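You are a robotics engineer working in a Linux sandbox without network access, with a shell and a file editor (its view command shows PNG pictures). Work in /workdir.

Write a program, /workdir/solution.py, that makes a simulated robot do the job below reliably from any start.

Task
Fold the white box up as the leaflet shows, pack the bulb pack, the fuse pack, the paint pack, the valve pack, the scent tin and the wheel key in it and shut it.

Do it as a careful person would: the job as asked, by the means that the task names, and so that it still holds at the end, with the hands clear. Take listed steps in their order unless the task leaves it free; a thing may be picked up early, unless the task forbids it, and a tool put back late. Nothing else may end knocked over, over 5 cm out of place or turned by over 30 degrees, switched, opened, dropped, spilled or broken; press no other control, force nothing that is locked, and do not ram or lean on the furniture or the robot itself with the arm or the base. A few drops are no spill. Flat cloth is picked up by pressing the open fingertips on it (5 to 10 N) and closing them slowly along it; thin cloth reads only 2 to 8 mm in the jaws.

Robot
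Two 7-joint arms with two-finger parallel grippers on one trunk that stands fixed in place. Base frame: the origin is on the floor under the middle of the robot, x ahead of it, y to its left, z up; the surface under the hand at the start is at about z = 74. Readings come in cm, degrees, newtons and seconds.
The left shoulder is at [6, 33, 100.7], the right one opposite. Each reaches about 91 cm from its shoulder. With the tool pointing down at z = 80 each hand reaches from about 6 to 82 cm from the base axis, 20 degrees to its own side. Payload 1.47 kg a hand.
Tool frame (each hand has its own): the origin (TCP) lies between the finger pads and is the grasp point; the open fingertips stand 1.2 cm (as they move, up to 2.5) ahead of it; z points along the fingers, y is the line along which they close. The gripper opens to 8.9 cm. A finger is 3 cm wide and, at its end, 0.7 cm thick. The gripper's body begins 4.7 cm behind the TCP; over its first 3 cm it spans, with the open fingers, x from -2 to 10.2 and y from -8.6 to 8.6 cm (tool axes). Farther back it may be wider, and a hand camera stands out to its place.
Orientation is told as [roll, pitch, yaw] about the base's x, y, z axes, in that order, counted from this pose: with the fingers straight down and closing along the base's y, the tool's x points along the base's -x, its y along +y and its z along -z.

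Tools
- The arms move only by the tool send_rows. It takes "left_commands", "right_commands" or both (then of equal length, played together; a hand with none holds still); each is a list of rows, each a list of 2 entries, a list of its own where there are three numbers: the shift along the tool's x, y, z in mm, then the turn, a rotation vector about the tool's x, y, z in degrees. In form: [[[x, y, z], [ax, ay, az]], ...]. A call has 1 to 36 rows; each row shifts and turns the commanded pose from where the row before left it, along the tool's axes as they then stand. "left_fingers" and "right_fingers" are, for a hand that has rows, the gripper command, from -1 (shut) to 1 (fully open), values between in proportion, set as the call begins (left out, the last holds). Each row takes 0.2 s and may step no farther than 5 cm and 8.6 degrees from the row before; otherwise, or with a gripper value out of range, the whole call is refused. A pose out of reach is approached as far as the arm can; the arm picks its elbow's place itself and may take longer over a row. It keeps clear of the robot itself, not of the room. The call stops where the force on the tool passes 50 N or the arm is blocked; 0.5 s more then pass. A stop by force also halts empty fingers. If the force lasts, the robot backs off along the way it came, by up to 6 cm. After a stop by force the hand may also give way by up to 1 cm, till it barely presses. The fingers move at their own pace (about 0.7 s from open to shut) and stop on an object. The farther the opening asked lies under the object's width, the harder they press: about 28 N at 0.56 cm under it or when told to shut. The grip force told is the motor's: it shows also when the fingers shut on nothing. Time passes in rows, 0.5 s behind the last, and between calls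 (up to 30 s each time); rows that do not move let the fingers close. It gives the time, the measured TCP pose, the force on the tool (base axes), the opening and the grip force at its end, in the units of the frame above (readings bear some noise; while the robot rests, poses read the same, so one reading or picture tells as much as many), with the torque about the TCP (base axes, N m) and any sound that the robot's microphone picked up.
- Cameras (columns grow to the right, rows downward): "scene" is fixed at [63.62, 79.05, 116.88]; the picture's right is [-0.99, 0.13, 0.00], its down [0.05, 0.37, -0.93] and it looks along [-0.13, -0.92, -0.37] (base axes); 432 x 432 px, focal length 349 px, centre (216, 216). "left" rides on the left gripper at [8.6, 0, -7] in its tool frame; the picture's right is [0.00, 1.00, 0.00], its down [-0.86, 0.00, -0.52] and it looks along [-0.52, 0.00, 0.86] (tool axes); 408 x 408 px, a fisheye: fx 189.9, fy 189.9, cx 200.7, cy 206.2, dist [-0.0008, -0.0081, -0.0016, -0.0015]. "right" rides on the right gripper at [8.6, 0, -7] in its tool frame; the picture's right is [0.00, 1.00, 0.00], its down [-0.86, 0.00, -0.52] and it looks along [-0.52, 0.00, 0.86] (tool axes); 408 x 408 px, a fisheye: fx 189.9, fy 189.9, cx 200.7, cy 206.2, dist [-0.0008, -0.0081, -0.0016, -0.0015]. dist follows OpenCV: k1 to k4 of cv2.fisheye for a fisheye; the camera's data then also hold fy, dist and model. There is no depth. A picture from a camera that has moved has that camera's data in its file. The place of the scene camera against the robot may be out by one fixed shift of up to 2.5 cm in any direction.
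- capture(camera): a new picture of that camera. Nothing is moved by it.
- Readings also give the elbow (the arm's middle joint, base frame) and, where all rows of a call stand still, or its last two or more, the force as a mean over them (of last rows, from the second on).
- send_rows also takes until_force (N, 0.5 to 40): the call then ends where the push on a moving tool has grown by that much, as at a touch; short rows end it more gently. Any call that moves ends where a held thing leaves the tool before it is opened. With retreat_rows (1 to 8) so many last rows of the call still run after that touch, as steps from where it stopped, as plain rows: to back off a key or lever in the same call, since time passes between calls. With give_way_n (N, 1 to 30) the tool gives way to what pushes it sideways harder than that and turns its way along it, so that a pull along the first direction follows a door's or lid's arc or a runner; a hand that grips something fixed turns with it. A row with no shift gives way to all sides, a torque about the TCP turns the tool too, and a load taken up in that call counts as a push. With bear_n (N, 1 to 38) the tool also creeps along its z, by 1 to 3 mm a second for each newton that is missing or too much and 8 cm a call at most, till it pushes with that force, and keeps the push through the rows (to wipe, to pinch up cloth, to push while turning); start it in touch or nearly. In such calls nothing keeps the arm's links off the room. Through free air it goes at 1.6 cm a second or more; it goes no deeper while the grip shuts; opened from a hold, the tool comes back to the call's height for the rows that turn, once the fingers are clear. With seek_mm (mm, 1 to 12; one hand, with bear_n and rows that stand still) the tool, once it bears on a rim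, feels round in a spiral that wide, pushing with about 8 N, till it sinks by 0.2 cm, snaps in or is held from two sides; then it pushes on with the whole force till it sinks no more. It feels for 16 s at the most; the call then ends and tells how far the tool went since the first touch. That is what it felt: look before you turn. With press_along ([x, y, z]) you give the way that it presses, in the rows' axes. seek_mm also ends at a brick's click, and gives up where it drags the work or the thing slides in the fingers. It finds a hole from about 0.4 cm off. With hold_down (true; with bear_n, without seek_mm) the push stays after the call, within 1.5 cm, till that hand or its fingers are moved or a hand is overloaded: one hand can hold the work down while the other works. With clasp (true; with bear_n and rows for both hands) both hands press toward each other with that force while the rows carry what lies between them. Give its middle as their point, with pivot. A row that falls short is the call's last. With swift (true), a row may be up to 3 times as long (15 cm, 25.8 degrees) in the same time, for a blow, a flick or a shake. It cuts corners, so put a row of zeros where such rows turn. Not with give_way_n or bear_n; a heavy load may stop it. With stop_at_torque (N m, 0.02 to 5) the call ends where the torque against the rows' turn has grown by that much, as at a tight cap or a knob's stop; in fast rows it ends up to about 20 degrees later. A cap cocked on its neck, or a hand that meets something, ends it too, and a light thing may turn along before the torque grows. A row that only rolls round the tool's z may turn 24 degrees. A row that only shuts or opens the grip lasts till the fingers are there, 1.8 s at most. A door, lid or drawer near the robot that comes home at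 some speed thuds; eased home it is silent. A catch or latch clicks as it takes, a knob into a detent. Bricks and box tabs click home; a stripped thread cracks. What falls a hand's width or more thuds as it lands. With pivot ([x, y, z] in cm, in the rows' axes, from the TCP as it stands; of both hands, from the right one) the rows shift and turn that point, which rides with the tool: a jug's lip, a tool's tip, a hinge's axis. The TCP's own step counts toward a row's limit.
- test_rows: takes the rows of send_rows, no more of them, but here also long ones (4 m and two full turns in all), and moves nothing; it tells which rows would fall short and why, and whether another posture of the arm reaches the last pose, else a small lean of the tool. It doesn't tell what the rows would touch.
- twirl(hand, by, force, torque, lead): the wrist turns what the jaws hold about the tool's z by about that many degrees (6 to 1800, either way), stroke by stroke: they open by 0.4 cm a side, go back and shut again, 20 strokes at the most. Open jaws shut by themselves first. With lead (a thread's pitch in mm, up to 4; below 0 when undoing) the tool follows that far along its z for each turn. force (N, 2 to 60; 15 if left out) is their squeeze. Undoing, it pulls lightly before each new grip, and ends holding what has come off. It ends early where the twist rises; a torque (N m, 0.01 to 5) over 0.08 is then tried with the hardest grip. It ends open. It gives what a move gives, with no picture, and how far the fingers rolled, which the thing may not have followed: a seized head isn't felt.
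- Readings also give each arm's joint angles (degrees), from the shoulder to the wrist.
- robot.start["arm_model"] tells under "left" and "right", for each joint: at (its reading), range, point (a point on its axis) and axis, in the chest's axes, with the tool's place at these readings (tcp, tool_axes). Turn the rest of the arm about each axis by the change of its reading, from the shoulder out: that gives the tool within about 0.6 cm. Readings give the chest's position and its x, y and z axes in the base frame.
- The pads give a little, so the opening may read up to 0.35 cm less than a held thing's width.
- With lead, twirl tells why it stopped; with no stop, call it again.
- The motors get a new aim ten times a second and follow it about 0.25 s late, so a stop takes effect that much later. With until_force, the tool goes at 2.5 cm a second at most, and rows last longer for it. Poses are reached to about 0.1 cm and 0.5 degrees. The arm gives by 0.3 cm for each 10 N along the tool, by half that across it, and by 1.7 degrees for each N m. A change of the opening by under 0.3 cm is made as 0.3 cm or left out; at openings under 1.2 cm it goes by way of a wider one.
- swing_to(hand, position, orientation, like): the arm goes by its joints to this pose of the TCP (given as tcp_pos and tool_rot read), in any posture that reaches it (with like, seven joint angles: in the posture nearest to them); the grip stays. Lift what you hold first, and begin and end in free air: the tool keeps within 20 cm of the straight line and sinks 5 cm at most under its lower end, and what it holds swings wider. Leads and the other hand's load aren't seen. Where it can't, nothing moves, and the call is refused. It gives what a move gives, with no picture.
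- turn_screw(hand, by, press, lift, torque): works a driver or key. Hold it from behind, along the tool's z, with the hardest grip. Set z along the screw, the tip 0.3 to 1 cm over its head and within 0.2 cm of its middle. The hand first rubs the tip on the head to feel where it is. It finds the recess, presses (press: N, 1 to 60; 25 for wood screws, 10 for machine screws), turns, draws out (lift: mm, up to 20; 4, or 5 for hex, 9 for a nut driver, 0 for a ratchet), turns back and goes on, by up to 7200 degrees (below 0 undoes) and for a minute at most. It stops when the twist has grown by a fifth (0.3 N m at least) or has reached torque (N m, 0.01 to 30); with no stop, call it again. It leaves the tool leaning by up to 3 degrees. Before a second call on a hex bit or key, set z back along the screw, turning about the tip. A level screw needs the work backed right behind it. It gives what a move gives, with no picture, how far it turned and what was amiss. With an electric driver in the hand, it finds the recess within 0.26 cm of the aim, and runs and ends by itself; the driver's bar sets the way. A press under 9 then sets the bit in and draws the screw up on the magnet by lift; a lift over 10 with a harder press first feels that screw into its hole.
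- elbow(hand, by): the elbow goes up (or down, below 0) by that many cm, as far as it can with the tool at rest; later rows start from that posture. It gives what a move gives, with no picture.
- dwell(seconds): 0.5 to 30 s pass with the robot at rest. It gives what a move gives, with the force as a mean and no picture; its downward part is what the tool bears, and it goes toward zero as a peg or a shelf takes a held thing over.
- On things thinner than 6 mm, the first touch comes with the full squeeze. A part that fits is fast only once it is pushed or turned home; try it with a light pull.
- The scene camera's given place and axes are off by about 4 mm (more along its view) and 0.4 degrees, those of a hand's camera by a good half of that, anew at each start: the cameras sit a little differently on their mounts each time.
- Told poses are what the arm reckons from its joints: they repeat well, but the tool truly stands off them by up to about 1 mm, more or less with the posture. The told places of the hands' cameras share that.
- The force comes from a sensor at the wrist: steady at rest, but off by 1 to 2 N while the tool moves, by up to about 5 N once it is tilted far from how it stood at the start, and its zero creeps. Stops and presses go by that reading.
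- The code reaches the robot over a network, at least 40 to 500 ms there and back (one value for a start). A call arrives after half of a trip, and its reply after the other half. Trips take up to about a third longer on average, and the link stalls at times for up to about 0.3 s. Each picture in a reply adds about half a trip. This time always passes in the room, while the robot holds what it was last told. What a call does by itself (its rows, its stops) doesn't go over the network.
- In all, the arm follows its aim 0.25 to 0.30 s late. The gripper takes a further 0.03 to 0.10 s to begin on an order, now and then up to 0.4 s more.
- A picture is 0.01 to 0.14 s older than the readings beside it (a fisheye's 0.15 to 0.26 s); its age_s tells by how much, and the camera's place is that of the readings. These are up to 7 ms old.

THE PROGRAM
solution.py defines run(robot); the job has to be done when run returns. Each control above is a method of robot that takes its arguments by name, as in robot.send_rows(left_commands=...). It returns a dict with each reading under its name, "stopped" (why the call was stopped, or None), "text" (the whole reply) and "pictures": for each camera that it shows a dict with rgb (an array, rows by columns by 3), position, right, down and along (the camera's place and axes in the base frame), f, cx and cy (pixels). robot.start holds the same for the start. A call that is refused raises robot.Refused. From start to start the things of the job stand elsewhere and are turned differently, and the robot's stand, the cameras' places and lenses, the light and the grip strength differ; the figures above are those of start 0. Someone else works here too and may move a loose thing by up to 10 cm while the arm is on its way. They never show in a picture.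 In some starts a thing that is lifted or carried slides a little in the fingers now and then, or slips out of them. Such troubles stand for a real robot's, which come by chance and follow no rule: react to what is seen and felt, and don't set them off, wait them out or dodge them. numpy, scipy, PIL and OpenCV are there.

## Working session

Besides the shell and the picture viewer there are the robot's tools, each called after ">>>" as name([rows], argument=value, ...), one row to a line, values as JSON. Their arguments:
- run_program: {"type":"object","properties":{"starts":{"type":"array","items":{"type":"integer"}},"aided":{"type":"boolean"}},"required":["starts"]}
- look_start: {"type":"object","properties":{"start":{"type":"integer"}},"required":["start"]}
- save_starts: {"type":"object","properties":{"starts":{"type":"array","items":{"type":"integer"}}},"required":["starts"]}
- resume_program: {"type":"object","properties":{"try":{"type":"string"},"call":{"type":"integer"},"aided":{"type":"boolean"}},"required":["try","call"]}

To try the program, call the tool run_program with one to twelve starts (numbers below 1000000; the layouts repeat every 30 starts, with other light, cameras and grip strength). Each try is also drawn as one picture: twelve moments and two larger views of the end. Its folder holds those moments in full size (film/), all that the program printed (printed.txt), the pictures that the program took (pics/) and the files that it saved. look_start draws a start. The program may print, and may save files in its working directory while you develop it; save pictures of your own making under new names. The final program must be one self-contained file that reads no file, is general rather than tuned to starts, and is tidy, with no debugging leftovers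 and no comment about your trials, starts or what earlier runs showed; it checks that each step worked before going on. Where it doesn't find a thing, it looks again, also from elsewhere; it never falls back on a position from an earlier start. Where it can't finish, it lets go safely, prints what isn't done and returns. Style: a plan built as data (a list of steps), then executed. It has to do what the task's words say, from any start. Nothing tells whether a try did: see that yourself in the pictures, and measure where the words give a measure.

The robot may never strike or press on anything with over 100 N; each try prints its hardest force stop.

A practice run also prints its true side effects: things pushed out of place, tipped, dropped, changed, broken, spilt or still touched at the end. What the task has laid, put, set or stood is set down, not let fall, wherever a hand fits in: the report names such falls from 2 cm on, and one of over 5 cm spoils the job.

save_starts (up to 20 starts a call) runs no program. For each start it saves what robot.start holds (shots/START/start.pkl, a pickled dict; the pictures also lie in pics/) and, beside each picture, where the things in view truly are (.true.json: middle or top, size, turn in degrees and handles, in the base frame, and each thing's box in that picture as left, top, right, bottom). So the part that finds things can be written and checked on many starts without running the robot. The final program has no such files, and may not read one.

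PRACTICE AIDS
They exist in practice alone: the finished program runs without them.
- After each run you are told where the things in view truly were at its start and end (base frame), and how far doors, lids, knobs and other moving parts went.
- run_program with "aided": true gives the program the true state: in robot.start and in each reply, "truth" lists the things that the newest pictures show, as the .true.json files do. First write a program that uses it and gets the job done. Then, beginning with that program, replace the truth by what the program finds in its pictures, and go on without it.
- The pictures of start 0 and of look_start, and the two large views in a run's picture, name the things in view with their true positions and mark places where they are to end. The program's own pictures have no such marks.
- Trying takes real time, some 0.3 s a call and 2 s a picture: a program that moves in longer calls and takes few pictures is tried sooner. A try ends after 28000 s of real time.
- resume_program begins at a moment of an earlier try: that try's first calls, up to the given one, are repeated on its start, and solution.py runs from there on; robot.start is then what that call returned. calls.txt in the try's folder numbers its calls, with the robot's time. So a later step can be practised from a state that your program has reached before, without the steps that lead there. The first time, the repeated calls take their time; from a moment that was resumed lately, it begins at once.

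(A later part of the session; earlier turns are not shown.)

>>> run_program(starts=[135,136,137,138,139,140,141,142,143,144,145,146])

```text
start 135: the program ran to its end; ended at 1239 s after 560 calls; force stops 0; side effects: none; picture: runs/089_start135/film.png
truly, at the start (base frame, cm): white box middle [63.9, 3.3, 74.1], turned 179.0 degrees; bulb pack middle [83.0, -29.4, 75.7], turned -169.0 degrees; white box inside top [63.9, 3.1, 74.3], turned 179.0 degrees; fuse pack middle [51.0, -31.9, 75.0], turned -83.0 degrees; paint pack middle [59.6, -36.9, 75.3], turned -168.0 degrees; valve pack middle [63.5, 40.6, 75.1], turned -142.0 degrees; scent tin middle [72.2, 27.7, 75.3], turned -174.0 degrees; wheel key middle [54.7, 27.9, 75.8], turned -10.0 degrees; white box right front ear middle [51.5, 14.3, 74.1], turned to -0.0 degrees (shut 90.0, open 0.0); white box right side middle [51.3, 3.5, 74.1], turned to 0.0 degrees (shut 90.0, open 0.0); white box right lid wing middle [51.9, -17.4, 74.1], turned to 0.0 degrees (shut 90.0, open 0.0); white box right back ear middle [51.1, -7.0, 74.1], turned to 0.0 degrees (shut 90.0, open 0.0); white box front wall middle [64.1, 13.9, 74.1], turned to -0.0 degrees (shut 90.0, open 0.0); white box wall top middle [64.1, 16.6, 74.1], turned to -0.0 degrees (shut 90.0, open 0.0); white box inner wall middle [64.2, 19.3, 74.1], turned to 0.0 degrees (shut 90.0, open 0.0); white box lid middle [63.5, -17.3, 74.1], turned to 0.0 degrees (shut 90.0, open 0.0)
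truly, at the end (base frame, cm): white box inside top [52.8, 8.9, 74.3], turned -180.0 degrees; white box wall top middle [52.8, 16.9, 79.0], turned to 89.4 degrees (shut 90.0, open 0.0); white box front wall middle [52.8, 17.3, 76.6], turned to 89.4 degrees (shut 90.0, open 0.0); white box inner wall middle [52.8, 16.6, 76.6], turned to 89.8 degrees (shut 90.0, open 0.0); white box lid flap middle [52.8, 16.1, 76.4], turned to 84.9 degrees (shut 90.0, open 0.0); white box lid middle [52.8, 8.4, 78.6], turned to 94.7 degrees (shut 90.0, open 0.0); white box right side middle [42.6, 9.0, 76.6], turned to 89.6 degrees (shut 90.0, open 0.0); white box left lid wing middle [62.5, 8.7, 76.8], turned to 91.2 degrees (shut 90.0, open 0.0); white box left side middle [63.0, 9.1, 76.6], turned to 89.6 degrees (shut 90.0, open 0.0); white box back wall middle [52.8, 0.8, 76.6], turned to 87.5 degrees (shut 90.0, open 0.0)
truly, parts that move: white box right front ear turns from 90 (shut) to 0 (open) degrees: -0 at the start, -8.4 to 139.9 on the way, 89.6 at the end; white box right side turns from 90 (shut) to 0 (open) degrees: 0 at the start, 0 to 138.5 on the way, 89.6 at the end; white box right lid wing turns from 90 (shut) to 0 (open) degrees: 0 at the start, 0 to 150.2 on the way, 89.2 at the end; white box right back ear turns from 90 (shut) to 0 (open) degrees: 0 at the start, -8.3 to 150.3 on the way, 89.5 at the end; white box front wall turns from 90 (shut) to 0 (open) degrees: -0 at the start, -0 to 90.6 on the way, 89.4 at the end; white box wall top turns from 90 (shut) to 0 (open) degrees: -0 at the start, -0 to 98.1 on the way, 89.4 at the end; white box inner wall turns from 90 (shut) to 0 (open) degrees: 0 at the start, 0 to 109.3 on the way, 89.8 at the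 end; white box lid turns from 90 (shut) to 0 (open) degrees: 0 at the start, -1.4 to 94.7 on the way, 94.7 at the end
ALL DONE t=1239 troubles 1

start 136: the program ran to its end; ended at 1281 s after 561 calls; force stops 0; side effects: none; picture: runs/089_start136/film.png
truly, at the start (base frame, cm): white box middle [58.8, -12.9, 74.1], turned 12.0 degrees; bulb pack middle [63.2, -35.1, 75.7], turned 16.0 degrees; white box inside top [58.7, -12.7, 74.3], turned 12.0 degrees; fuse pack middle [74.3, -44.7, 75.0], turned 177.0 degrees; paint pack middle [56.5, -44.4, 75.3], turned 34.0 degrees; valve pack middle [87.4, 27.3, 75.1], turned -169.0 degrees; scent tin middle [49.2, 30.4, 75.3], turned 9.0 degrees; wheel key middle [50.4, 23.0, 75.8], turned 88.0 degrees; white box left lid wing middle [43.3, 5.3, 74.1], turned to 0.0 degrees (shut 90.0, open 0.0); white box lid flap middle [52.7, 16.7, 74.1], turned to 0.0 degrees (shut 90.0, open 0.0); white box lid middle [54.6, 7.3, 74.1], turned to 0.0 degrees (shut 90.0, open 0.0); white box left back ear middle [44.4, -5.1, 74.1], turned to 0.0 degrees (shut 90.0, open 0.0); white box back wall middle [56.7, -2.5, 74.1], turned to -0.0 degrees (shut 90.0, open 0.0); white box right lid wing middle [65.9, 9.9, 74.1], turned to 0.0 degrees (shut 90.0, open 0.0); white box right back ear middle [69.0, -0.1, 74.1], turned to 0.0 degrees (shut 90.0, open 0.0); white box left side middle [46.5, -15.4, 74.1], turned to 0.0 degrees (shut 90.0, open 0.0)
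truly, at the end (base frame, cm): white box inside top [52.9, -8.0, 74.3], turned -1.0 degrees; white box wall top middle [52.7, -16.0, 79.0], turned to 90.2 degrees (shut 90.0, open 0.0); white box front wall middle [52.7, -16.4, 76.6], turned to 89.4 degrees (shut 90.0, open 0.0); white box inner wall middle [52.7, -15.6, 76.6], turned to 88.9 degrees (shut 90.0, open 0.0); white box lid flap middle [52.7, -15.3, 76.3], turned to 87.7 degrees (shut 90.0, open 0.0); white box lid middle [52.9, -7.7, 78.6], turned to 92.5 degrees (shut 90.0, open 0.0); white box left side middle [42.7, -8.0, 76.6], turned to 89.4 degrees (shut 90.0, open 0.0); white box right lid wing middle [62.5, -8.1, 76.8], turned to 90.7 degrees (shut 90.0, open 0.0); white box right side middle [63.0, -8.3, 76.6], turned to 89.4 degrees (shut 90.0, open 0.0); white box back wall middle [53.0, 0.0, 76.6], turned to 90.0 degrees (shut 90.0, open 0.0)
truly, parts that move: white box left lid wing turns from 90 (shut) to 0 (open) degrees: 0 at the start, 0 to 150.3 on the way, 89.7 at the end; white box lid flap turns from 90 (shut) to 0 (open) degrees: 0 at the start, -0.5 to 104.7 on the way, 87.7 at the end; white box lid turns from 90 (shut) to 0 (open) degrees: 0 at the start, -1.4 to 92.5 on the way, 92.5 at the end; white box left back ear turns from 90 (shut) to 0 (open) degrees: 0 at the start, -5.8 to 149 on the way, 89.6 at the end; white box back wall turns from 90 (shut) to 0 (open) degrees: -0 at the start, -1.5 to 90.6 on the way, 90 at the end; white box right lid wing turns from 90 (shut) to 0 (open) degrees: 0 at the start, 0 to 151.9 on the way, 90.7 at the end; white box right back ear turns from 90 (shut) to 0 (open) degrees: 0 at the start, -11 to 145.6 on the way, 89.6 at the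 end; white box left side turns from 90 (shut) to 0 (open) degrees: 0 at the start, 0 to 137.3 on the way, 89.4 at the end
ALL DONE t=1281 troubles 1

start 137: the program ran to its end; ended at 1398 s after 602 calls; force stops 0; side effects: none; picture: runs/089_start137/film.png
truly, at the start (base frame, cm): white box middle [57.1, -9.1, 74.1], turned 31.0 degrees; bulb pack middle [53.9, -38.1, 75.7], turned -122.0 degrees; white box inside top [57.0, -9.0, 74.3], turned 31.0 degrees; fuse pack middle [45.3, -31.7, 75.0], turned 96.0 degrees; paint pack middle [69.3, -34.8, 75.3], turned -9.0 degrees; valve pack middle [56.6, 30.2, 75.1], turned -1.0 degrees; scent tin middle [40.8, 29.9, 75.3], turned -3.0 degrees; wheel key middle [66.6, 34.1, 75.8], turned 120.0 degrees; white box lid flap middle [41.7, 16.9, 74.1], turned to 0.0 degrees (shut 90.0, open 0.0); white box left side middle [46.3, -15.5, 74.1], turned to 0.0 degrees (shut 90.0, open 0.0); white box lid middle [46.6, 8.6, 74.1], turned to -0.0 degrees (shut 90.0, open 0.0); white box left front ear middle [51.8, -24.8, 74.1], turned to -0.0 degrees (shut 90.0, open 0.0); white box right lid wing middle [56.4, 14.8, 74.1], turned to 0.0 degrees (shut 90.0, open 0.0); white box left back ear middle [41.0, -6.5, 74.1], turned to 0.0 degrees (shut 90.0, open 0.0); white box left lid wing middle [36.5, 3.0, 74.1], turned to 0.0 degrees (shut 90.0, open 0.0); white box back wall middle [51.7, 0.0, 74.1], turned to -0.0 degrees (shut 90.0, open 0.0)
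truly, at the end (base frame, cm): white box inside top [47.6, -8.9, 74.3], turned 0.0 degrees; white box wall top middle [47.6, -16.9, 79.0], turned to 87.9 degrees (shut 90.0, open 0.0); white box front wall middle [47.6, -17.3, 76.6], turned to 89.4 degrees (shut 90.0, open 0.0); white box inner wall middle [47.6, -16.5, 76.6], turned to 91.2 degrees (shut 90.0, open 0.0); white box lid flap middle [47.6, -16.2, 76.4], turned to 87.6 degrees (shut 90.0, open 0.0); white box lid middle [47.6, -8.5, 78.7], turned to 92.5 degrees (shut 90.0, open 0.0); white box left lid wing middle [37.8, -8.8, 76.8], turned to 89.7 degrees (shut 90.0, open 0.0); white box left side middle [37.4, -9.1, 76.6], turned to 89.4 degrees (shut 90.0, open 0.0); white box right lid wing middle [57.2, -8.8, 76.8], turned to 92.0 degrees (shut 90.0, open 0.0); white box right side middle [57.7, -9.1, 76.6], turned to 89.4 degrees (shut 90.0, open 0.0); white box back wall middle [47.5, -0.9, 76.6], turned to 89.7 degrees (shut 90.0, open 0.0)
truly, parts that move: white box lid flap turns from 90 (shut) to 0 (open) degrees: 0 at the start, 0 to 110.7 on the way, 87.6 at the end; white box left side turns from 90 (shut) to 0 (open) degrees: 0 at the start, 0 to 137.7 on the way, 89.4 at the end; white box lid turns from 90 (shut) to 0 (open) degrees: -0 at the start, -1.5 to 92.5 on the way, 92.5 at the end; white box left front ear turns from 90 (shut) to 0 (open) degrees: -0 at the start, -6.6 to 138.4 on the way, 89.6 at the end; white box right lid wing turns from 90 (shut) to 0 (open) degrees: 0 at the start, 0 to 153.9 on the way, 92 at the end; white box left back ear turns from 90 (shut) to 0 (open) degrees: 0 at the start, -6.6 to 147.4 on the way, 89.6 at the end; white box left lid wing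 turns from 90 (shut) to 0 (open) degrees: 0 at the start, 0 to 150.2 on the way, 89.7 at the end; white box back wall turns from 90 (shut) to 0 (open) degrees: -0 at the start, -0 to 90.5 on the way, 89.7 at the end
ALL DONE t=1398 troubles 1

start 138: the program ran to its end; ended at 1325 s after 590 calls; force stops 0; side effects: none; picture: runs/089_start138/film.png
truly, at the start (base frame, cm): white box middle [54.1, -3.3, 74.1], turned 14.0 degrees; bulb pack middle [74.9, -47.7, 75.7], turned 57.0 degrees; white box inside top [54.0, -3.1, 74.3], turned 14.0 degrees; fuse pack middle [66.7, -36.7, 75.0], turned -55.0 degrees; paint pack middle [55.4, -43.6, 75.3], turned -116.0 degrees; valve pack middle [65.3, 32.9, 75.1], turned -101.0 degrees; scent tin middle [47.1, 43.2, 75.3], turned 88.0 degrees; wheel key middle [66.5, 24.9, 75.8], turned -158.0 degrees; white box left front ear middle [44.6, -16.8, 74.1], turned to -0.0 degrees (shut 90.0, open 0.0); white box left side middle [41.9, -6.4, 74.1], turned to 0.0 degrees (shut 90.0, open 0.0); white box front wall middle [56.7, -13.5, 74.1], turned to -0.0 degrees (shut 90.0, open 0.0); white box wall top middle [57.4, -16.2, 74.1], turned to -0.0 degrees (shut 90.0, open 0.0); white box inner wall middle [58.0, -18.8, 74.1], turned to -0.0 degrees (shut 90.0, open 0.0); white box left back ear middle [39.3, 3.8, 74.1], turned to 0.0 degrees (shut 90.0, open 0.0); white box back wall middle [51.5, 7.0, 74.1], turned to -0.0 degrees (shut 90.0, open 0.0); white box right front ear middle [68.9, -10.6, 74.1], turned to -0.0 degrees (shut 90.0, open 0.0)
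truly, at the end (base frame, cm): white box inside top [48.0, -9.2, 74.3], turned -1.0 degrees; white box wall top middle [48.0, -17.2, 79.0], turned to 88.6 degrees (shut 90.0, open 0.0); white box front wall middle [48.0, -17.6, 76.6], turned to 89.4 degrees (shut 90.0, open 0.0); white box inner wall middle [48.0, -16.9, 76.6], turned to 90.5 degrees (shut 90.0, open 0.0); white box lid flap middle [48.0, -16.4, 76.3], turned to 84.8 degrees (shut 90.0, open 0.0); white box lid middle [48.1, -8.7, 78.6], turned to 94.9 degrees (shut 90.0, open 0.0); white box left side middle [37.9, -9.3, 76.6], turned to 89.6 degrees (shut 90.0, open 0.0); white box right lid wing middle [57.7, -9.0, 76.8], turned to 92.8 degrees (shut 90.0, open 0.0); white box right side middle [58.2, -9.5, 76.6], turned to 89.6 degrees (shut 90.0, open 0.0); white box back wall middle [48.1, -1.1, 76.6], turned to 87.5 degrees (shut 90.0, open 0.0)
truly, parts that move: white box left front ear turns from 90 (shut) to 0 (open) degrees: -0 at the start, -9.2 to 137.3 on the way, 89.6 at the end; white box left side turns from 90 (shut) to 0 (open) degrees: 0 at the start, 0 to 138.9 on the way, 89.6 at the end; white box front wall turns from 90 (shut) to 0 (open) degrees: -0 at the start, -0 to 90.6 on the way, 89.4 at the end; white box wall top turns from 90 (shut) to 0 (open) degrees: -0 at the start, -0 to 98.5 on the way, 88.6 at the end; white box inner wall turns from 90 (shut) to 0 (open) degrees: -0 at the start, -0 to 109.2 on the way, 90.5 at the end; white box left back ear turns from 90 (shut) to 0 (open) degrees: 0 at the start, -9.2 to 146 on the way, 91.2 at the end; white box back wall turns from 90 (shut) to 0 (open) degrees: -0 at the start, -0.1 to 90.5 on the way, 87.5 at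 the end; white box right front ear turns from 90 (shut) to 0 (open) degrees: -0 at the start, -6.7 to 137.4 on the way, 89.6 at the end
ALL DONE t=1325 troubles 2

start 139: the program ran to its end; ended at 1527 s after 625 calls; force stops 0; side effects: none; picture: runs/089_start139/film.png
truly, at the start (base frame, cm): white box middle [46.3, 3.4, 74.1], turned 25.0 degrees; bulb pack middle [54.0, -30.8, 75.7], turned 76.0 degrees; white box inside top [46.2, 3.6, 74.3], turned 25.0 degrees; fuse pack middle [63.4, -30.5, 75.0], turned -142.0 degrees; paint pack middle [43.9, -29.4, 75.3], turned 114.0 degrees; valve pack middle [77.3, 48.8, 75.1], turned 103.0 degrees; scent tin middle [44.2, 53.0, 75.3], turned -117.0 degrees; wheel key middle [43.3, 40.2, 75.8], turned 105.0 degrees; white box left front ear middle [39.6, -11.6, 74.1], turned to -0.0 degrees (shut 90.0, open 0.0); white box inner wall middle [53.2, -11.0, 74.1], turned to -0.0 degrees (shut 90.0, open 0.0); white box wall top middle [52.0, -8.6, 74.1], turned to -0.0 degrees (shut 90.0, open 0.0); white box front wall middle [50.9, -6.1, 74.1], turned to -0.0 degrees (shut 90.0, open 0.0); white box left side middle [35.0, -1.9, 74.1], turned to 0.0 degrees (shut 90.0, open 0.0); white box lid middle [37.5, 22.1, 74.1], turned to -0.0 degrees (shut 90.0, open 0.0); white box lid flap middle [33.3, 30.8, 74.1], turned to 0.0 degrees (shut 90.0, open 0.0); white box right lid wing middle [47.7, 27.3, 74.1], turned to 0.0 degrees (shut 90.0, open 0.0)
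truly, at the end (base frame, cm): white box middle [42.8, -9.1, 74.1], turned 0.0 degrees; white box inside top [42.8, -8.9, 74.3], turned 0.0 degrees; white box wall top middle [42.8, -17.0, 79.0], turned to 88.7 degrees (shut 90.0, open 0.0); white box front wall middle [42.8, -17.3, 76.6], turned to 89.4 degrees (shut 90.0, open 0.0); white box inner wall middle [42.8, -16.6, 76.6], turned to 90.5 degrees (shut 90.0, open 0.0); white box lid flap middle [42.8, -16.1, 76.3], turned to 84.8 degrees (shut 90.0, open 0.0); white box lid middle [42.8, -8.4, 78.6], turned to 94.9 degrees (shut 90.0, open 0.0); white box right lid wing middle [52.4, -8.7, 76.8], turned to 91.9 degrees (shut 90.0, open 0.0); white box right side middle [52.9, -9.1, 76.6], turned to 89.7 degrees (shut 90.0, open 0.0); white box left side middle [32.6, -9.1, 76.6], turned to 89.7 degrees (shut 90.0, open 0.0); white box back wall middle [42.8, -0.9, 76.6], turned to 87.5 degrees (shut 90.0, open 0.0)
truly, parts that move: white box left front ear turns from 90 (shut) to 0 (open) degrees: -0 at the start, -10.5 to 134.9 on the way, 89.6 at the end; white box inner wall turns from 90 (shut) to 0 (open) degrees: -0 at the start, -0 to 109.1 on the way, 90.5 at the end; white box wall top turns from 90 (shut) to 0 (open) degrees: -0 at the start, -0 to 98.1 on the way, 88.7 at the end; white box front wall turns from 90 (shut) to 0 (open) degrees: -0 at the start, -0 to 90.6 on the way, 89.4 at the end; white box left side turns from 90 (shut) to 0 (open) degrees: 0 at the start, 0 to 139.5 on the way, 89.7 at the end; white box lid turns from 90 (shut) to 0 (open) degrees: -0 at the start, -1.5 to 94.9 on the way, 94.9 at the end; white box lid flap turns from 90 (shut) to 0 (open) degrees: 0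 at the start, 0 to 110.4 on the way, 84.8 at the end; white box right lid wing turns from 90 (shut) to 0 (open) degrees: 0 at the start, 0 to 154.3 on the way, 91.9 at the end
ALL DONE t=1527 troubles 1

start 140: the program ran to its end; ended at 1203 s after 526 calls; force stops 0; side effects: none; picture: runs/089_start140/film.png
truly, at the start (base frame, cm): white box middle [55.2, 11.7, 74.1], turned 166.0 degrees; bulb pack middle [75.0, -25.7, 75.7], turned -14.0 degrees; white box inside top [55.1, 11.5, 74.3], turned 166.0 degrees; fuse pack middle [57.4, -32.2, 75.0], turned -117.0 degrees; paint pack middle [71.1, -14.0, 75.3], turned -140.0 degrees; valve pack middle [54.5, 45.8, 75.1], turned 66.0 degrees; scent tin middle [71.7, 43.5, 75.3], turned 128.0 degrees; wheel key middle [69.4, 33.8, 75.8], turned -59.0 degrees; white box right front ear middle [45.7, 25.2, 74.1], turned to -0.0 degrees (shut 90.0, open 0.0); white box inner wall middle [59.1, 27.2, 74.1], turned to 0.0 degrees (shut 90.0, open 0.0); white box wall top middle [58.5, 24.6, 74.1], turned to -0.0 degrees (shut 90.0, open 0.0); white box front wall middle [57.8, 21.9, 74.1], turned to -0.0 degrees (shut 90.0, open 0.0); white box right side middle [43.0, 14.8, 74.1], turned to 0.0 degrees (shut 90.0, open 0.0); white box left front ear middle [70.0, 19.0, 74.1], turned to -0.0 degrees (shut 90.0, open 0.0); white box right back ear middle [40.4, 4.6, 74.1], turned to 0.0 degrees (shut 90.0, open 0.0); white box left side middle [67.4, 8.6, 74.1], turned to 0.0 degrees (shut 90.0, open 0.0)
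truly, at the end (base frame, cm): white box inside top [47.8, 9.0, 74.3], turned -180.0 degrees; white box wall top middle [47.8, 17.1, 79.0], turned to 89.2 degrees (shut 90.0, open 0.0); white box front wall middle [47.8, 17.4, 76.6], turned to 89.4 degrees (shut 90.0, open 0.0); white box inner wall middle [47.8, 16.7, 76.6], turned to 90.0 degrees (shut 90.0, open 0.0); white box lid flap middle [47.8, 16.2, 76.4], turned to 84.9 degrees (shut 90.0, open 0.0); white box lid middle [47.8, 8.5, 78.6], turned to 94.7 degrees (shut 90.0, open 0.0); white box right side middle [37.7, 9.2, 76.6], turned to 89.6 degrees (shut 90.0, open 0.0); white box left lid wing middle [57.5, 8.8, 76.8], turned to 92.6 degrees (shut 90.0, open 0.0); white box left side middle [58.0, 9.3, 76.6], turned to 89.6 degrees (shut 90.0, open 0.0); white box back wall middle [47.9, 1.0, 76.6], turned to 87.5 degrees (shut 90.0, open 0.0)
truly, parts that move: white box right front ear turns from 90 (shut) to 0 (open) degrees: -0 at the start, -6.2 to 137.9 on the way, 89.6 at the end; white box inner wall turns from 90 (shut) to 0 (open) degrees: 0 at the start, 0 to 109.4 on the way, 90 at the end; white box wall top turns from 90 (shut) to 0 (open) degrees: -0 at the start, -0 to 97.8 on the way, 89.2 at the end; white box front wall turns from 90 (shut) to 0 (open) degrees: -0 at the start, -0 to 90.6 on the way, 89.4 at the end; white box right side turns from 90 (shut) to 0 (open) degrees: 0 at the start, 0 to 137.5 on the way, 89.6 at the end; white box left front ear turns from 90 (shut) to 0 (open) degrees: -0 at the start, -13.4 to 137.6 on the way, 89.6 at the end; white box right back ear turns from 90 (shut) to 0 (open) degrees: 0 at the start, -6.2 to 147.3 on the way, 89.6 at the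 end; white box left side turns from 90 (shut) to 0 (open) degrees: 0 at the start, 0 to 140.9 on the way, 89.6 at the end
ALL DONE t=1203 troubles 1

start 141: the program ran to its end; ended at 1496 s after 651 calls; force stops 0; side effects: none; picture: runs/089_start141/film.png
truly, at the start (base frame, cm): white box middle [58.2, 7.8, 74.1], turned -177.0 degrees; bulb pack middle [87.7, -29.8, 75.7], turned -153.0 degrees; white box inside top [58.2, 7.7, 74.3], turned -177.0 degrees; fuse pack middle [82.4, -38.7, 75.0], turned 5.0 degrees; paint pack middle [53.5, -39.7, 75.3], turned 16.0 degrees; valve pack middle [57.7, 40.5, 75.1], turned -100.0 degrees; scent tin middle [79.9, 24.2, 75.3], turned 177.0 degrees; wheel key middle [48.1, 30.7, 75.8], turned 41.0 degrees; white box right front ear middle [45.0, 17.8, 74.1], turned to -0.0 degrees (shut 90.0, open 0.0); white box right side middle [45.6, 7.1, 74.1], turned to 0.0 degrees (shut 90.0, open 0.0); white box wall top middle [57.4, 21.1, 74.1], turned to -0.0 degrees (shut 90.0, open 0.0); white box inner wall middle [57.2, 23.8, 74.1], turned to 0.0 degrees (shut 90.0, open 0.0); white box front wall middle [57.5, 18.4, 74.1], turned to -0.0 degrees (shut 90.0, open 0.0); white box right back ear middle [46.3, -3.4, 74.1], turned to 0.0 degrees (shut 90.0, open 0.0); white box left front ear middle [70.1, 19.3, 74.1], turned to -0.0 degrees (shut 90.0, open 0.0); white box back wall middle [58.8, -2.7, 74.1], turned to -0.0 degrees (shut 90.0, open 0.0)
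truly, at the end (base frame, cm): white box inside top [52.7, 8.9, 74.3], turned -180.0 degrees; white box wall top middle [52.7, 17.0, 79.0], turned to 88.4 degrees (shut 90.0, open 0.0); white box front wall middle [52.7, 17.3, 76.6], turned to 89.4 degrees (shut 90.0, open 0.0); white box inner wall middle [52.7, 16.6, 76.6], turned to 90.8 degrees (shut 90.0, open 0.0); white box lid flap middle [52.7, 16.2, 76.3], turned to 86.0 degrees (shut 90.0, open 0.0); white box lid middle [52.7, 8.5, 78.6], turned to 93.9 degrees (shut 90.0, open 0.0); white box right lid wing middle [43.0, 8.7, 76.8], turned to 89.3 degrees (shut 90.0, open 0.0); white box right side middle [42.5, 9.1, 76.6], turned to 89.5 degrees (shut 90.0, open 0.0); white box left lid wing middle [62.3, 8.8, 76.8], turned to 93.2 degrees (shut 90.0, open 0.0); white box left side middle [62.9, 9.2, 76.6], turned to 89.5 degrees (shut 90.0, open 0.0); white box back wall middle [52.7, 0.9, 76.6], turned to 88.6 degrees (shut 90.0, open 0.0)
truly, parts that move: white box right front ear turns from 90 (shut) to 0 (open) degrees: -0 at the start, -5.6 to 139.6 on the way, 89.6 at the end; white box right side turns from 90 (shut) to 0 (open) degrees: 0 at the start, 0 to 137.2 on the way, 89.5 at the end; white box wall top turns from 90 (shut) to 0 (open) degrees: -0 at the start, -0 to 98 on the way, 88.4 at the end; white box inner wall turns from 90 (shut) to 0 (open) degrees: 0 at the start, 0 to 108.8 on the way, 90.8 at the end; white box front wall turns from 90 (shut) to 0 (open) degrees: -0 at the start, -0 to 90.6 on the way, 89.4 at the end; white box right back ear turns from 90 (shut) to 0 (open) degrees: 0 at the start, -5.6 to 148.7 on the way, 89.5 at the end; white box left front ear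 turns from 90 (shut) to 0 (open) degrees: -0 at the start, -10.5 to 137.2 on the way, 89.6 at the end; white box back wall turns from 90 (shut) to 0 (open) degrees: -0 at the start, -0 to 90.5 on the way, 88.6 at the end
ALL DONE t=1496 troubles 4

start 142: the program ran to its end; ended at 1299 s after 554 calls; force stops 0; side effects: none; picture: runs/089_start142/film.png
truly, at the start (base frame, cm): white box middle [61.4, -2.8, 74.1], turned -5.0 degrees; bulb pack middle [50.0, -35.7, 75.7], turned 133.0 degrees; white box inside top [61.5, -2.6, 74.3], turned -5.0 degrees; fuse pack middle [47.1, -24.1, 75.0], turned -69.0 degrees; paint pack middle [57.7, -26.7, 75.3], turned 85.0 degrees; valve pack middle [84.2, 46.6, 75.1], turned 33.0 degrees; scent tin middle [59.0, 45.1, 75.3], turned 20.0 degrees; wheel key middle [46.3, 28.7, 75.8], turned 56.0 degrees; white box left front ear middle [48.0, -12.3, 74.1], turned to -0.0 degrees (shut 90.0, open 0.0); white box lid flap middle [64.2, 27.3, 74.1], turned to 0.0 degrees (shut 90.0, open 0.0); white box left side middle [48.9, -1.6, 74.1], turned to 0.0 degrees (shut 90.0, open 0.0); white box left lid wing middle [51.8, 19.1, 74.1], turned to 0.0 degrees (shut 90.0, open 0.0); white box wall top middle [60.2, -16.0, 74.1], turned to -0.0 degrees (shut 90.0, open 0.0); white box inner wall middle [60.0, -18.7, 74.1], turned to -0.0 degrees (shut 90.0, open 0.0); white box front wall middle [60.5, -13.3, 74.1], turned to -0.0 degrees (shut 90.0, open 0.0); white box lid middle [63.3, 17.8, 74.1], turned to 0.0 degrees (shut 90.0, open 0.0)
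truly, at the end (base frame, cm): white box inside top [52.8, -8.8, 74.3], turned 0.0 degrees; white box wall top middle [52.7, -16.9, 79.0], turned to 90.4 degrees (shut 90.0, open 0.0); white box front wall middle [52.7, -17.2, 76.6], turned to 89.4 degrees (shut 90.0, open 0.0); white box inner wall middle [52.7, -16.5, 76.6], turned to 88.8 degrees (shut 90.0, open 0.0); white box lid flap middle [52.7, -16.0, 76.4], turned to 84.9 degrees (shut 90.0, open 0.0); white box lid middle [52.8, -8.3, 78.6], turned to 94.8 degrees (shut 90.0, open 0.0); white box left side middle [42.6, -9.0, 76.6], turned to 89.6 degrees (shut 90.0, open 0.0); white box right lid wing middle [62.4, -8.6, 76.8], turned to 92.7 degrees (shut 90.0, open 0.0); white box right side middle [62.9, -9.1, 76.6], turned to 89.6 degrees (shut 90.0, open 0.0); white box back wall middle [52.8, -0.8, 76.6], turned to 87.5 degrees (shut 90.0, open 0.0)
truly, parts that move: white box left front ear turns from 90 (shut) to 0 (open) degrees: -0 at the start, -7.1 to 136.4 on the way, 89.6 at the end; white box lid flap turns from 90 (shut) to 0 (open) degrees: 0 at the start, 0 to 103.6 on the way, 84.9 at the end; white box left side turns from 90 (shut) to 0 (open) degrees: 0 at the start, 0 to 137.8 on the way, 89.6 at the end; white box left lid wing turns from 90 (shut) to 0 (open) degrees: 0 at the start, 0 to 150.4 on the way, 89.7 at the end; white box wall top turns from 90 (shut) to 0 (open) degrees: -0 at the start, -0 to 98.5 on the way, 90.4 at the end; white box inner wall turns from 90 (shut) to 0 (open) degrees: -0 at the start, -0 to 109.1 on the way, 88.8 at the end; white box front wall turns from 90 (shut) to 0 (open) degrees: -0 at the start, -0 to 90.6 on the way, 89.4 at the end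; white box lid turns from 90 (shut) to 0 (open) degrees: 0 at the start, -1.4 to 94.8 on the way, 94.8 at the end
ALL DONE t=1299 troubles 0

start 143: the program ran to its end; ended at 1234 s after 546 calls; force stops 0; side effects: none; picture: runs/089_start143/film.png
truly, at the start (base frame, cm): white box middle [63.4, -19.6, 74.1], turned -2.0 degrees; bulb pack middle [59.4, -58.9, 75.7], turned 105.0 degrees; white box inside top [63.5, -19.4, 74.3], turned -2.0 degrees; fuse pack middle [48.7, -43.0, 75.0], turned -45.0 degrees; paint pack middle [45.8, -31.6, 75.3], turned -83.0 degrees; valve pack middle [53.3, 27.1, 75.1], turned -27.0 degrees; scent tin middle [65.2, 19.6, 75.3], turned 155.0 degrees; wheel key middle [72.5, 24.7, 75.8], turned -173.0 degrees; white box left front ear middle [50.6, -30.0, 74.1], turned to -0.0 degrees (shut 90.0, open 0.0); white box inner wall middle [63.0, -35.6, 74.1], turned to 0.0 degrees (shut 90.0, open 0.0); white box wall top middle [63.1, -32.9, 74.1], turned to -0.0 degrees (shut 90.0, open 0.0); white box front wall middle [63.1, -30.2, 74.1], turned to -0.0 degrees (shut 90.0, open 0.0); white box left side middle [50.9, -19.2, 74.1], turned to 0.0 degrees (shut 90.0, open 0.0); white box left lid wing middle [52.5, 1.7, 74.1], turned to 0.0 degrees (shut 90.0, open 0.0); white box left back ear middle [51.2, -8.7, 74.1], turned to 0.0 degrees (shut 90.0, open 0.0); white box right front ear middle [75.7, -30.7, 74.1], turned to -0.0 degrees (shut 90.0, open 0.0)
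truly, at the end (base frame, cm): white box inside top [52.8, -9.1, 74.3], turned -1.0 degrees; white box wall top middle [52.7, -17.2, 79.0], turned to 87.8 degrees (shut 90.0, open 0.0); white box front wall middle [52.7, -17.5, 76.6], turned to 89.4 degrees (shut 90.0, open 0.0); white box inner wall middle [52.7, -16.8, 76.6], turned to 91.3 degrees (shut 90.0, open 0.0); white box lid flap middle [52.7, -16.3, 76.4], turned to 85.0 degrees (shut 90.0, open 0.0); white box lid middle [52.8, -8.6, 78.7], turned to 94.6 degrees (shut 90.0, open 0.0); white box left lid wing middle [43.1, -8.8, 76.8], turned to 89.7 degrees (shut 90.0, open 0.0); white box left side middle [42.6, -9.2, 76.6], turned to 89.6 degrees (shut 90.0, open 0.0); white box right lid wing middle [62.4, -9.0, 76.8], turned to 93.7 degrees (shut 90.0, open 0.0); white box right side middle [63.0, -9.4, 76.6], turned to 89.6 degrees (shut 90.0, open 0.0); white box back wall middle [52.9, -1.1, 76.6], turned to 87.5 degrees (shut 90.0, open 0.0)
truly, parts that move: white box left front ear turns from 90 (shut) to 0 (open) degrees: -0 at the start, -8.9 to 137.7 on the way, 89.6 at the end; white box inner wall turns from 90 (shut) to 0 (open) degrees: 0 at the start, 0 to 108.4 on the way, 91.3 at the end; white box wall top turns from 90 (shut) to 0 (open) degrees: -0 at the start, -0 to 98.2 on the way, 87.8 at the end; white box front wall turns from 90 (shut) to 0 (open) degrees: -0 at the start, -0 to 91.5 on the way, 89.4 at the end; white box left side turns from 90 (shut) to 0 (open) degrees: 0 at the start, 0 to 138.8 on the way, 89.6 at the end; white box left lid wing turns from 90 (shut) to 0 (open) degrees: 0 at the start, 0 to 150.2 on the way, 89.7 at the end; white box left back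 ear turns from 90 (shut) to 0 (open) degrees: 0 at the start, -8.9 to 145.3 on the way, 89.5 at the end; white box right front ear turns from 90 (shut) to 0 (open) degrees: -0 at the start, -9 to 138.4 on the way, 89.6 at the end
ALL DONE t=1234 troubles 1

start 144: the program ran to its end; ended at 1257 s after 582 calls; force stops 0; side effects: none; picture: runs/089_start144/film.png
truly, at the start (base frame, cm): white box middle [57.5, -1.0, 74.1], turned -5.0 degrees; bulb pack middle [64.7, -36.9, 75.7], turned -84.0 degrees; white box inside top [57.6, -0.8, 74.3], turned -5.0 degrees; fuse pack middle [79.2, -31.6, 75.0], turned 13.0 degrees; paint pack middle [47.6, -33.4, 75.3], turned 37.0 degrees; valve pack middle [49.6, 39.5, 75.1], turned -144.0 degrees; scent tin middle [67.8, 35.7, 75.3], turned -172.0 degrees; wheel key middle [73.3, 53.2, 75.8], turned -30.0 degrees; white box lid flap middle [60.0, 29.1, 74.1], turned to 0.0 degrees (shut 90.0, open 0.0); white box left front ear middle [44.2, -10.7, 74.1], turned to -0.0 degrees (shut 90.0, open 0.0); white box lid middle [59.2, 19.5, 74.1], turned to 0.0 degrees (shut 90.0, open 0.0); white box left lid wing middle [47.7, 20.8, 74.1], turned to 0.0 degrees (shut 90.0, open 0.0); white box wall top middle [56.5, -14.3, 74.1], turned to -0.0 degrees (shut 90.0, open 0.0); white box inner wall middle [56.3, -17.0, 74.1], turned to -0.0 degrees (shut 90.0, open 0.0); white box front wall middle [56.7, -11.6, 74.1], turned to -0.0 degrees (shut 90.0, open 0.0); white box left side middle [45.0, 0.0, 74.1], turned to 0.0 degrees (shut 90.0, open 0.0)
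truly, at the end (base frame, cm): white box inside top [52.7, -8.9, 74.3], turned 0.0 degrees; white box wall top middle [52.6, -16.9, 79.0], turned to 89.8 degrees (shut 90.0, open 0.0); white box front wall middle [52.6, -17.2, 76.6], turned to 89.4 degrees (shut 90.0, open 0.0); white box inner wall middle [52.6, -16.5, 76.6], turned to 89.4 degrees (shut 90.0, open 0.0); white box lid flap middle [52.6, -16.1, 76.3], turned to 84.8 degrees (shut 90.0, open 0.0); white box lid middle [52.7, -8.3, 78.6], turned to 94.9 degrees (shut 90.0, open 0.0); white box left side middle [42.5, -9.0, 76.6], turned to 89.6 degrees (shut 90.0, open 0.0); white box right lid wing middle [62.3, -8.6, 76.8], turned to 92.2 degrees (shut 90.0, open 0.0); white box right side middle [62.8, -9.1, 76.6], turned to 89.6 degrees (shut 90.0, open 0.0); white box back wall middle [52.7, -0.8, 76.6], turned to 87.5 degrees (shut 90.0, open 0.0)
truly, parts that move: white box lid flap turns from 90 (shut) to 0 (open) degrees: 0 at the start, -0.6 to 105.3 on the way, 84.8 at the end; white box left front ear turns from 90 (shut) to 0 (open) degrees: -0 at the start, -8.7 to 140 on the way, 89.6 at the end; white box lid turns from 90 (shut) to 0 (open) degrees: 0 at the start, -1.4 to 94.9 on the way, 94.9 at the end; white box left lid wing turns from 90 (shut) to 0 (open) degrees: 0 at the start, 0 to 150.1 on the way, 89.6 at the end; white box wall top turns from 90 (shut) to 0 (open) degrees: -0 at the start, -0 to 98.2 on the way, 89.8 at the end; white box inner wall turns from 90 (shut) to 0 (open) degrees: -0 at the start, -0 to 109.2 on the way, 89.4 at the end; white box front wall turns from 90 (shut) to 0 (open) degrees: -0 at the start, -0 to 90.6 on the way, 89.4 at the end;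 white box left side turns from 90 (shut) to 0 (open) degrees: 0 at the start, 0 to 138.7 on the way, 89.6 at the end
ALL DONE t=1257 troubles 2

start 145: the program ran to its end; ended at 1348 s after 602 calls; force stops 0; side effects: none; picture: runs/089_start145/film.png
truly, at the start (base frame, cm): white box middle [47.1, -13.7, 74.1], turned -12.0 degrees; bulb pack middle [64.1, -32.3, 75.7], turned -18.0 degrees; white box inside top [47.2, -13.5, 74.3], turned -12.0 degrees; fuse pack middle [54.4, -49.5, 75.0], turned 3.0 degrees; paint pack middle [47.4, -41.1, 75.3], turned -8.0 degrees; valve pack middle [51.1, 29.0, 75.1], turned 118.0 degrees; scent tin middle [64.8, 34.2, 75.3], turned 32.0 degrees; wheel key middle [39.1, 28.7, 75.8], turned -97.0 degrees; white box front wall middle [44.9, -24.0, 74.1], turned to -0.0 degrees (shut 90.0, open 0.0); white box wall top middle [44.3, -26.7, 74.1], turned to -0.0 degrees (shut 90.0, open 0.0); white box inner wall middle [43.7, -29.3, 74.1], turned to -0.0 degrees (shut 90.0, open 0.0); white box left front ear middle [32.6, -21.5, 74.1], turned to -0.0 degrees (shut 90.0, open 0.0); white box left side middle [34.8, -11.0, 74.1], turned to 0.0 degrees (shut 90.0, open 0.0); white box left lid wing middle [40.3, 9.3, 74.1], turned to 0.0 degrees (shut 90.0, open 0.0); white box left back ear middle [37.1, -0.7, 74.1], turned to 0.0 degrees (shut 90.0, open 0.0); white box right front ear middle [57.1, -26.8, 74.1], turned to -0.0 degrees (shut 90.0, open 0.0)
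truly, at the end (base frame, cm): white box inside top [43.0, -8.9, 74.3], turned 0.0 degrees; white box wall top middle [43.0, -17.0, 79.0], turned to 89.0 degrees (shut 90.0, open 0.0); white box front wall middle [43.0, -17.3, 76.6], turned to 89.4 degrees (shut 90.0, open 0.0); white box inner wall middle [43.0, -16.6, 76.6], turned to 90.1 degrees (shut 90.0, open 0.0); white box lid flap middle [43.0, -16.1, 76.4], turned to 85.0 degrees (shut 90.0, open 0.0); white box lid middle [43.0, -8.4, 78.6], turned to 94.7 degrees (shut 90.0, open 0.0); white box right lid wing middle [52.7, -8.7, 76.8], turned to 90.1 degrees (shut 90.0, open 0.0); white box right side middle [53.2, -9.1, 76.6], turned to 89.6 degrees (shut 90.0, open 0.0); white box left side middle [32.9, -9.1, 76.6], turned to 89.6 degrees (shut 90.0, open 0.0); white box back wall middle [43.1, -0.8, 76.6], turned to 87.5 degrees (shut 90.0, open 0.0)
truly, parts that move: white box front wall turns from 90 (shut) to 0 (open) degrees: -0 at the start, -0 to 90.6 on the way, 89.4 at the end; white box wall top turns from 90 (shut) to 0 (open) degrees: -0 at the start, -0 to 97.8 on the way, 89 at the end; white box inner wall turns from 90 (shut) to 0 (open) degrees: -0 at the start, -0 to 109.1 on the way, 90.1 at the end; white box left front ear turns from 90 (shut) to 0 (open) degrees: -0 at the start, -8.4 to 136.4 on the way, 89.6 at the end; white box left side turns from 90 (shut) to 0 (open) degrees: 0 at the start, 0 to 138.5 on the way, 89.6 at the end; white box left lid wing turns from 90 (shut) to 0 (open) degrees: 0 at the start, 0 to 150.2 on the way, 89.5 at the end; white box left back ear turns from 90 (shut) to 0 (open) degrees: 0 at the start, -8.4 to 148.1 on the way, 89.5 at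 the end; white box right front ear turns from 90 (shut) to 0 (open) degrees: -0 at the start, -12.8 to 138.1 on the way, 89.6 at the end
ALL DONE t=1348 troubles 1

start 146: the program ran to its end; ended at 1781 s after 756 calls; force stops 0; side effects: none; picture: runs/089_start146/film.png
truly, at the start (base frame, cm): white box middle [60.1, -18.7, 74.1], turned 24.0 degrees; bulb pack middle [51.1, -60.3, 75.7], turned -130.0 degrees; white box inside top [60.1, -18.5, 74.3], turned 24.0 degrees; fuse pack middle [58.5, -51.6, 75.0], turned -142.0 degrees; paint pack middle [50.6, -42.6, 75.3], turned 167.0 degrees; valve pack middle [75.1, 12.4, 75.1], turned -63.0 degrees; scent tin middle [49.9, 30.3, 75.3], turned 77.0 degrees; wheel key middle [47.4, 21.3, 75.8], turned -169.0 degrees; white box lid flap middle [47.6, 8.9, 74.1], turned to 0.0 degrees (shut 90.0, open 0.0); white box lid middle [51.6, 0.1, 74.1], turned to -0.0 degrees (shut 90.0, open 0.0); white box left lid wing middle [40.9, -4.4, 74.1], turned to 0.0 degrees (shut 90.0, open 0.0); white box right lid wing middle [62.0, 5.2, 74.1], turned to 0.0 degrees (shut 90.0, open 0.0); white box left front ear middle [53.2, -33.6, 74.1], turned to -0.0 degrees (shut 90.0, open 0.0); white box back wall middle [55.7, -9.0, 74.1], turned to -0.0 degrees (shut 90.0, open 0.0); white box left back ear middle [44.4, -14.3, 74.1], turned to 0.0 degrees (shut 90.0, open 0.0); white box left side middle [48.7, -23.9, 74.1], turned to 0.0 degrees (shut 90.0, open 0.0)
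truly, at the end (base frame, cm): white box lid flap middle [53.0, -16.2, 79.4], turned to 91.4 degrees (shut 90.0, open 0.0); white box wall top middle [52.9, -17.1, 79.0], turned to 89.9 degrees (shut 90.0, open 0.0); white box lid middle [53.0, -8.4, 80.1], turned to 84.4 degrees (shut 90.0, open 0.0); white box front wall middle [52.9, -17.4, 76.6], turned to 89.4 degrees (shut 90.0, open 0.0); white box left lid wing middle [43.3, -8.9, 78.4], turned to 89.4 degrees (shut 90.0, open 0.0); white box left side middle [42.8, -9.2, 76.6], turned to 89.2 degrees (shut 90.0, open 0.0); white box right lid wing middle [62.6, -9.0, 78.4], turned to 91.8 degrees (shut 90.0, open 0.0); white box right side middle [63.2, -9.3, 76.6], turned to 89.2 degrees (shut 90.0, open 0.0); white box back wall middle [53.1, -0.9, 76.6], turned to 86.6 degrees (shut 90.0, open 0.0)
truly, parts that move: white box lid flap turns from 90 (shut) to 0 (open) degrees: 0 at the start, 0 to 103.6 on the way, 91.4 at the end; white box lid turns from 90 (shut) to 0 (open) degrees: -0 at the start, -1.4 to 84.7 on the way, 84.4 at the end; white box left lid wing turns from 90 (shut) to 0 (open) degrees: 0 at the start, 0 to 150.4 on the way, 89.4 at the end; white box right lid wing turns from 90 (shut) to 0 (open) degrees: 0 at the start, 0 to 154.5 on the way, 91.8 at the end; white box left front ear turns from 90 (shut) to 0 (open) degrees: -0 at the start, -8.6 to 139.6 on the way, 89.6 at the end; white box back wall turns from 90 (shut) to 0 (open) degrees: -0 at the start, -0 to 90.5 on the way, 86.6 at the end; white box left back ear turns from 90 (shut) to 0 (open) degrees: 0 at the start, -8.6 to 143.9 on the way, 89.3 at the end; white box left side turns from 90 (shut) to 0 (open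) degrees: 0 at the start, 0 to 138.6 on the way, 89.2 at the end
FAILED at 23 shut the lid t=1781 troubles 3
```

```bash
cd /workdir && grep -H TROUBLE runs/089_start*/notes.txt | cut -c10-130; echo; awk '/^\[11 /{p=1} p' runs/089_start146/notes.txt | cut -c1-170; grep -n "^--- 23" runs/089_start146/log.txt
```

```text
start135/notes.txt:  TROUBLE at 440: the fingers met something at the fuse pack
start136/notes.txt:  TROUBLE at 513: the fingers did not land on the card
start137/notes.txt:  TROUBLE at 497: a thing slipped out of the fingers
start138/notes.txt:  TROUBLE at 447: a thing slipped out of the fingers
start138/notes.txt:  TROUBLE at 489: the fingers met something at the bulb pack
start139/notes.txt:  TROUBLE at 15: the fingers met something at the bulb pack
start140/notes.txt:  TROUBLE at 414: a thing slipped out of the fingers
start141/notes.txt:  TROUBLE at 402: the bulb pack is not where it was
start141/notes.txt:  TROUBLE at 456: a thing slipped out of the fingers
start141/notes.txt:  TROUBLE at 493: a thing slipped out of the fingers
start141/notes.txt:  TROUBLE at 550: a thing slipped out of the fingers
start143/notes.txt:  TROUBLE at 18: the paint pack is not in the grip
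start144/notes.txt:  TROUBLE at 430: a thing slipped out of the fingers
start144/notes.txt:  TROUBLE at 504: a thing slipped out of the fingers
start145/notes.txt:  TROUBLE at 520: a thing slipped out of the fingers
start146/notes.txt:  TROUBLE at 462: a thing slipped out of the fingers
start146/notes.txt:  TROUBLE at 559: a thing slipped out of the fingers
start146/notes.txt:  TROUBLE at 598: a thing slipped out of the fingers

[11 c295 t648] start the back wall ag0.57 (6.1 -8.3 90.0) BW=24
   confirm c302 ag0.61 d[ 0.16 -0.06] 0.5
[11 c310 t688] raise the back wall ag0.58 (6.1 -8.4 90.0) BW=41
   confirm c317 ag0.42 d[0.05 0.35] -0.5
[12 c324 t724] fold the flap in ag0.65 (6.2 -8.2 89.7) B=35 BW=36 FL=57 nBE=86
   confirm c331 ag0.73 d[-0.08  0.03] -0.8
[13 c338 t764] start the far wing ag0.64 (6.1 -8.2 89.2) B=35 BW=36 fW=17
   confirm c345 ag0.70 d[0.11 0.02] -0.2
[13 c358 t814] fold the far wing in ag0.64 (6.1 -8.2 89.3) B=36 BW=36 fW=93
   confirm c365 ag0.70 d[-0.11 -0.02] -0.6
[14 c379 t868] fold the near wing i ag0.61 (6.1 -8.1 89.2) B=35 BW=35 nW=87
[15 c389 t892] pull the box onto th ag0.58 (11.4 -9.0 90.5) 
   confirm c396 ag0.63 d[0.19 0.1 ] 0.3
[16 c404 t934] raise the back wall ag0.60 (11.5 -9.0 90.4) BW=43 nW=84
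[17 c421 t976] pack the bulb pack ag0.60 (11.5 -9.0 90.4)  in:b
[18 c436 t1010] pack the fuse pack ag0.59 (11.5 -9.0 90.4)  in:f,b
[19 c453 t1048] pack the paint pack ag0.62 (11.5 -9.0 90.5)  in:p,f,b
  TROUBLE at 462: a thing slipped out of the fingers
[20 c476 t1090] pack the valve pack ag0.66 (11.5 -9.0 90.4)  in:p,f,b
[20 c520 t1166] pack the valve pack ag0.62 (11.4 -9.0 90.4)  in:p,f,b
[20 c549 t1231] pack the valve pack ag0.64 (11.5 -9.0 90.5) fBE=88 in:p,f,v,b
  TROUBLE at 559: a thing slipped out of the fingers
[21 c573 t1275] pack the scent tin ag0.70 (11.5 -9.0 90.4)  in:p,f,v,b
[21 c588 t1310] pack the scent tin ag0.63 (11.5 -9.0 90.3)  in:b,f,s,v,p
  TROUBLE at 598: a thing slipped out of the fingers
[22 c603 t1339] pack the wheel key ag0.61 (11.5 -9.0 90.3) fBE=92 in:b,f,s,v,p
[22 c618 t1378] pack the wheel key ag0.63 (11.5 -9.0 90.3)  in:b,f,s,v,w,p
   confirm c626 ag0.73 d[0.08 0.14] 0.2
[23 c654 t1467] shut the lid ag0.80 (11.6 -9.1 90.0) BW=86 LID=84 FL=90 in:b,f,s,v,w,p
   confirm c662 ag0.76 d[0.03 0.05] -0.1
[23 c686 t1562] shut the lid ag0.80 (11.7 -9.0 89.8) FL=98 in:b,f,s,v,w,p
   confirm c694 ag0.74 d[0.03 0.08] 0.1
[23 c720 t1660] shut the lid ag0.81 (11.8 -9.1 89.7)  in:b,f,s,v,w,p
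   confirm c728 ag0.75 d[0.04 0.09] -0.1
[23 c752 t1759] shut the lid ag0.81 (11.8 -9.2 89.6)  in:b,f,s,v,w,p
FAILED at 23 shut the lid
697:--- 23 shut the lid #0
736:--- 23 shut the lid #1
771:--- 23 shut the lid #2
808:--- 23 shut the lid #3
```

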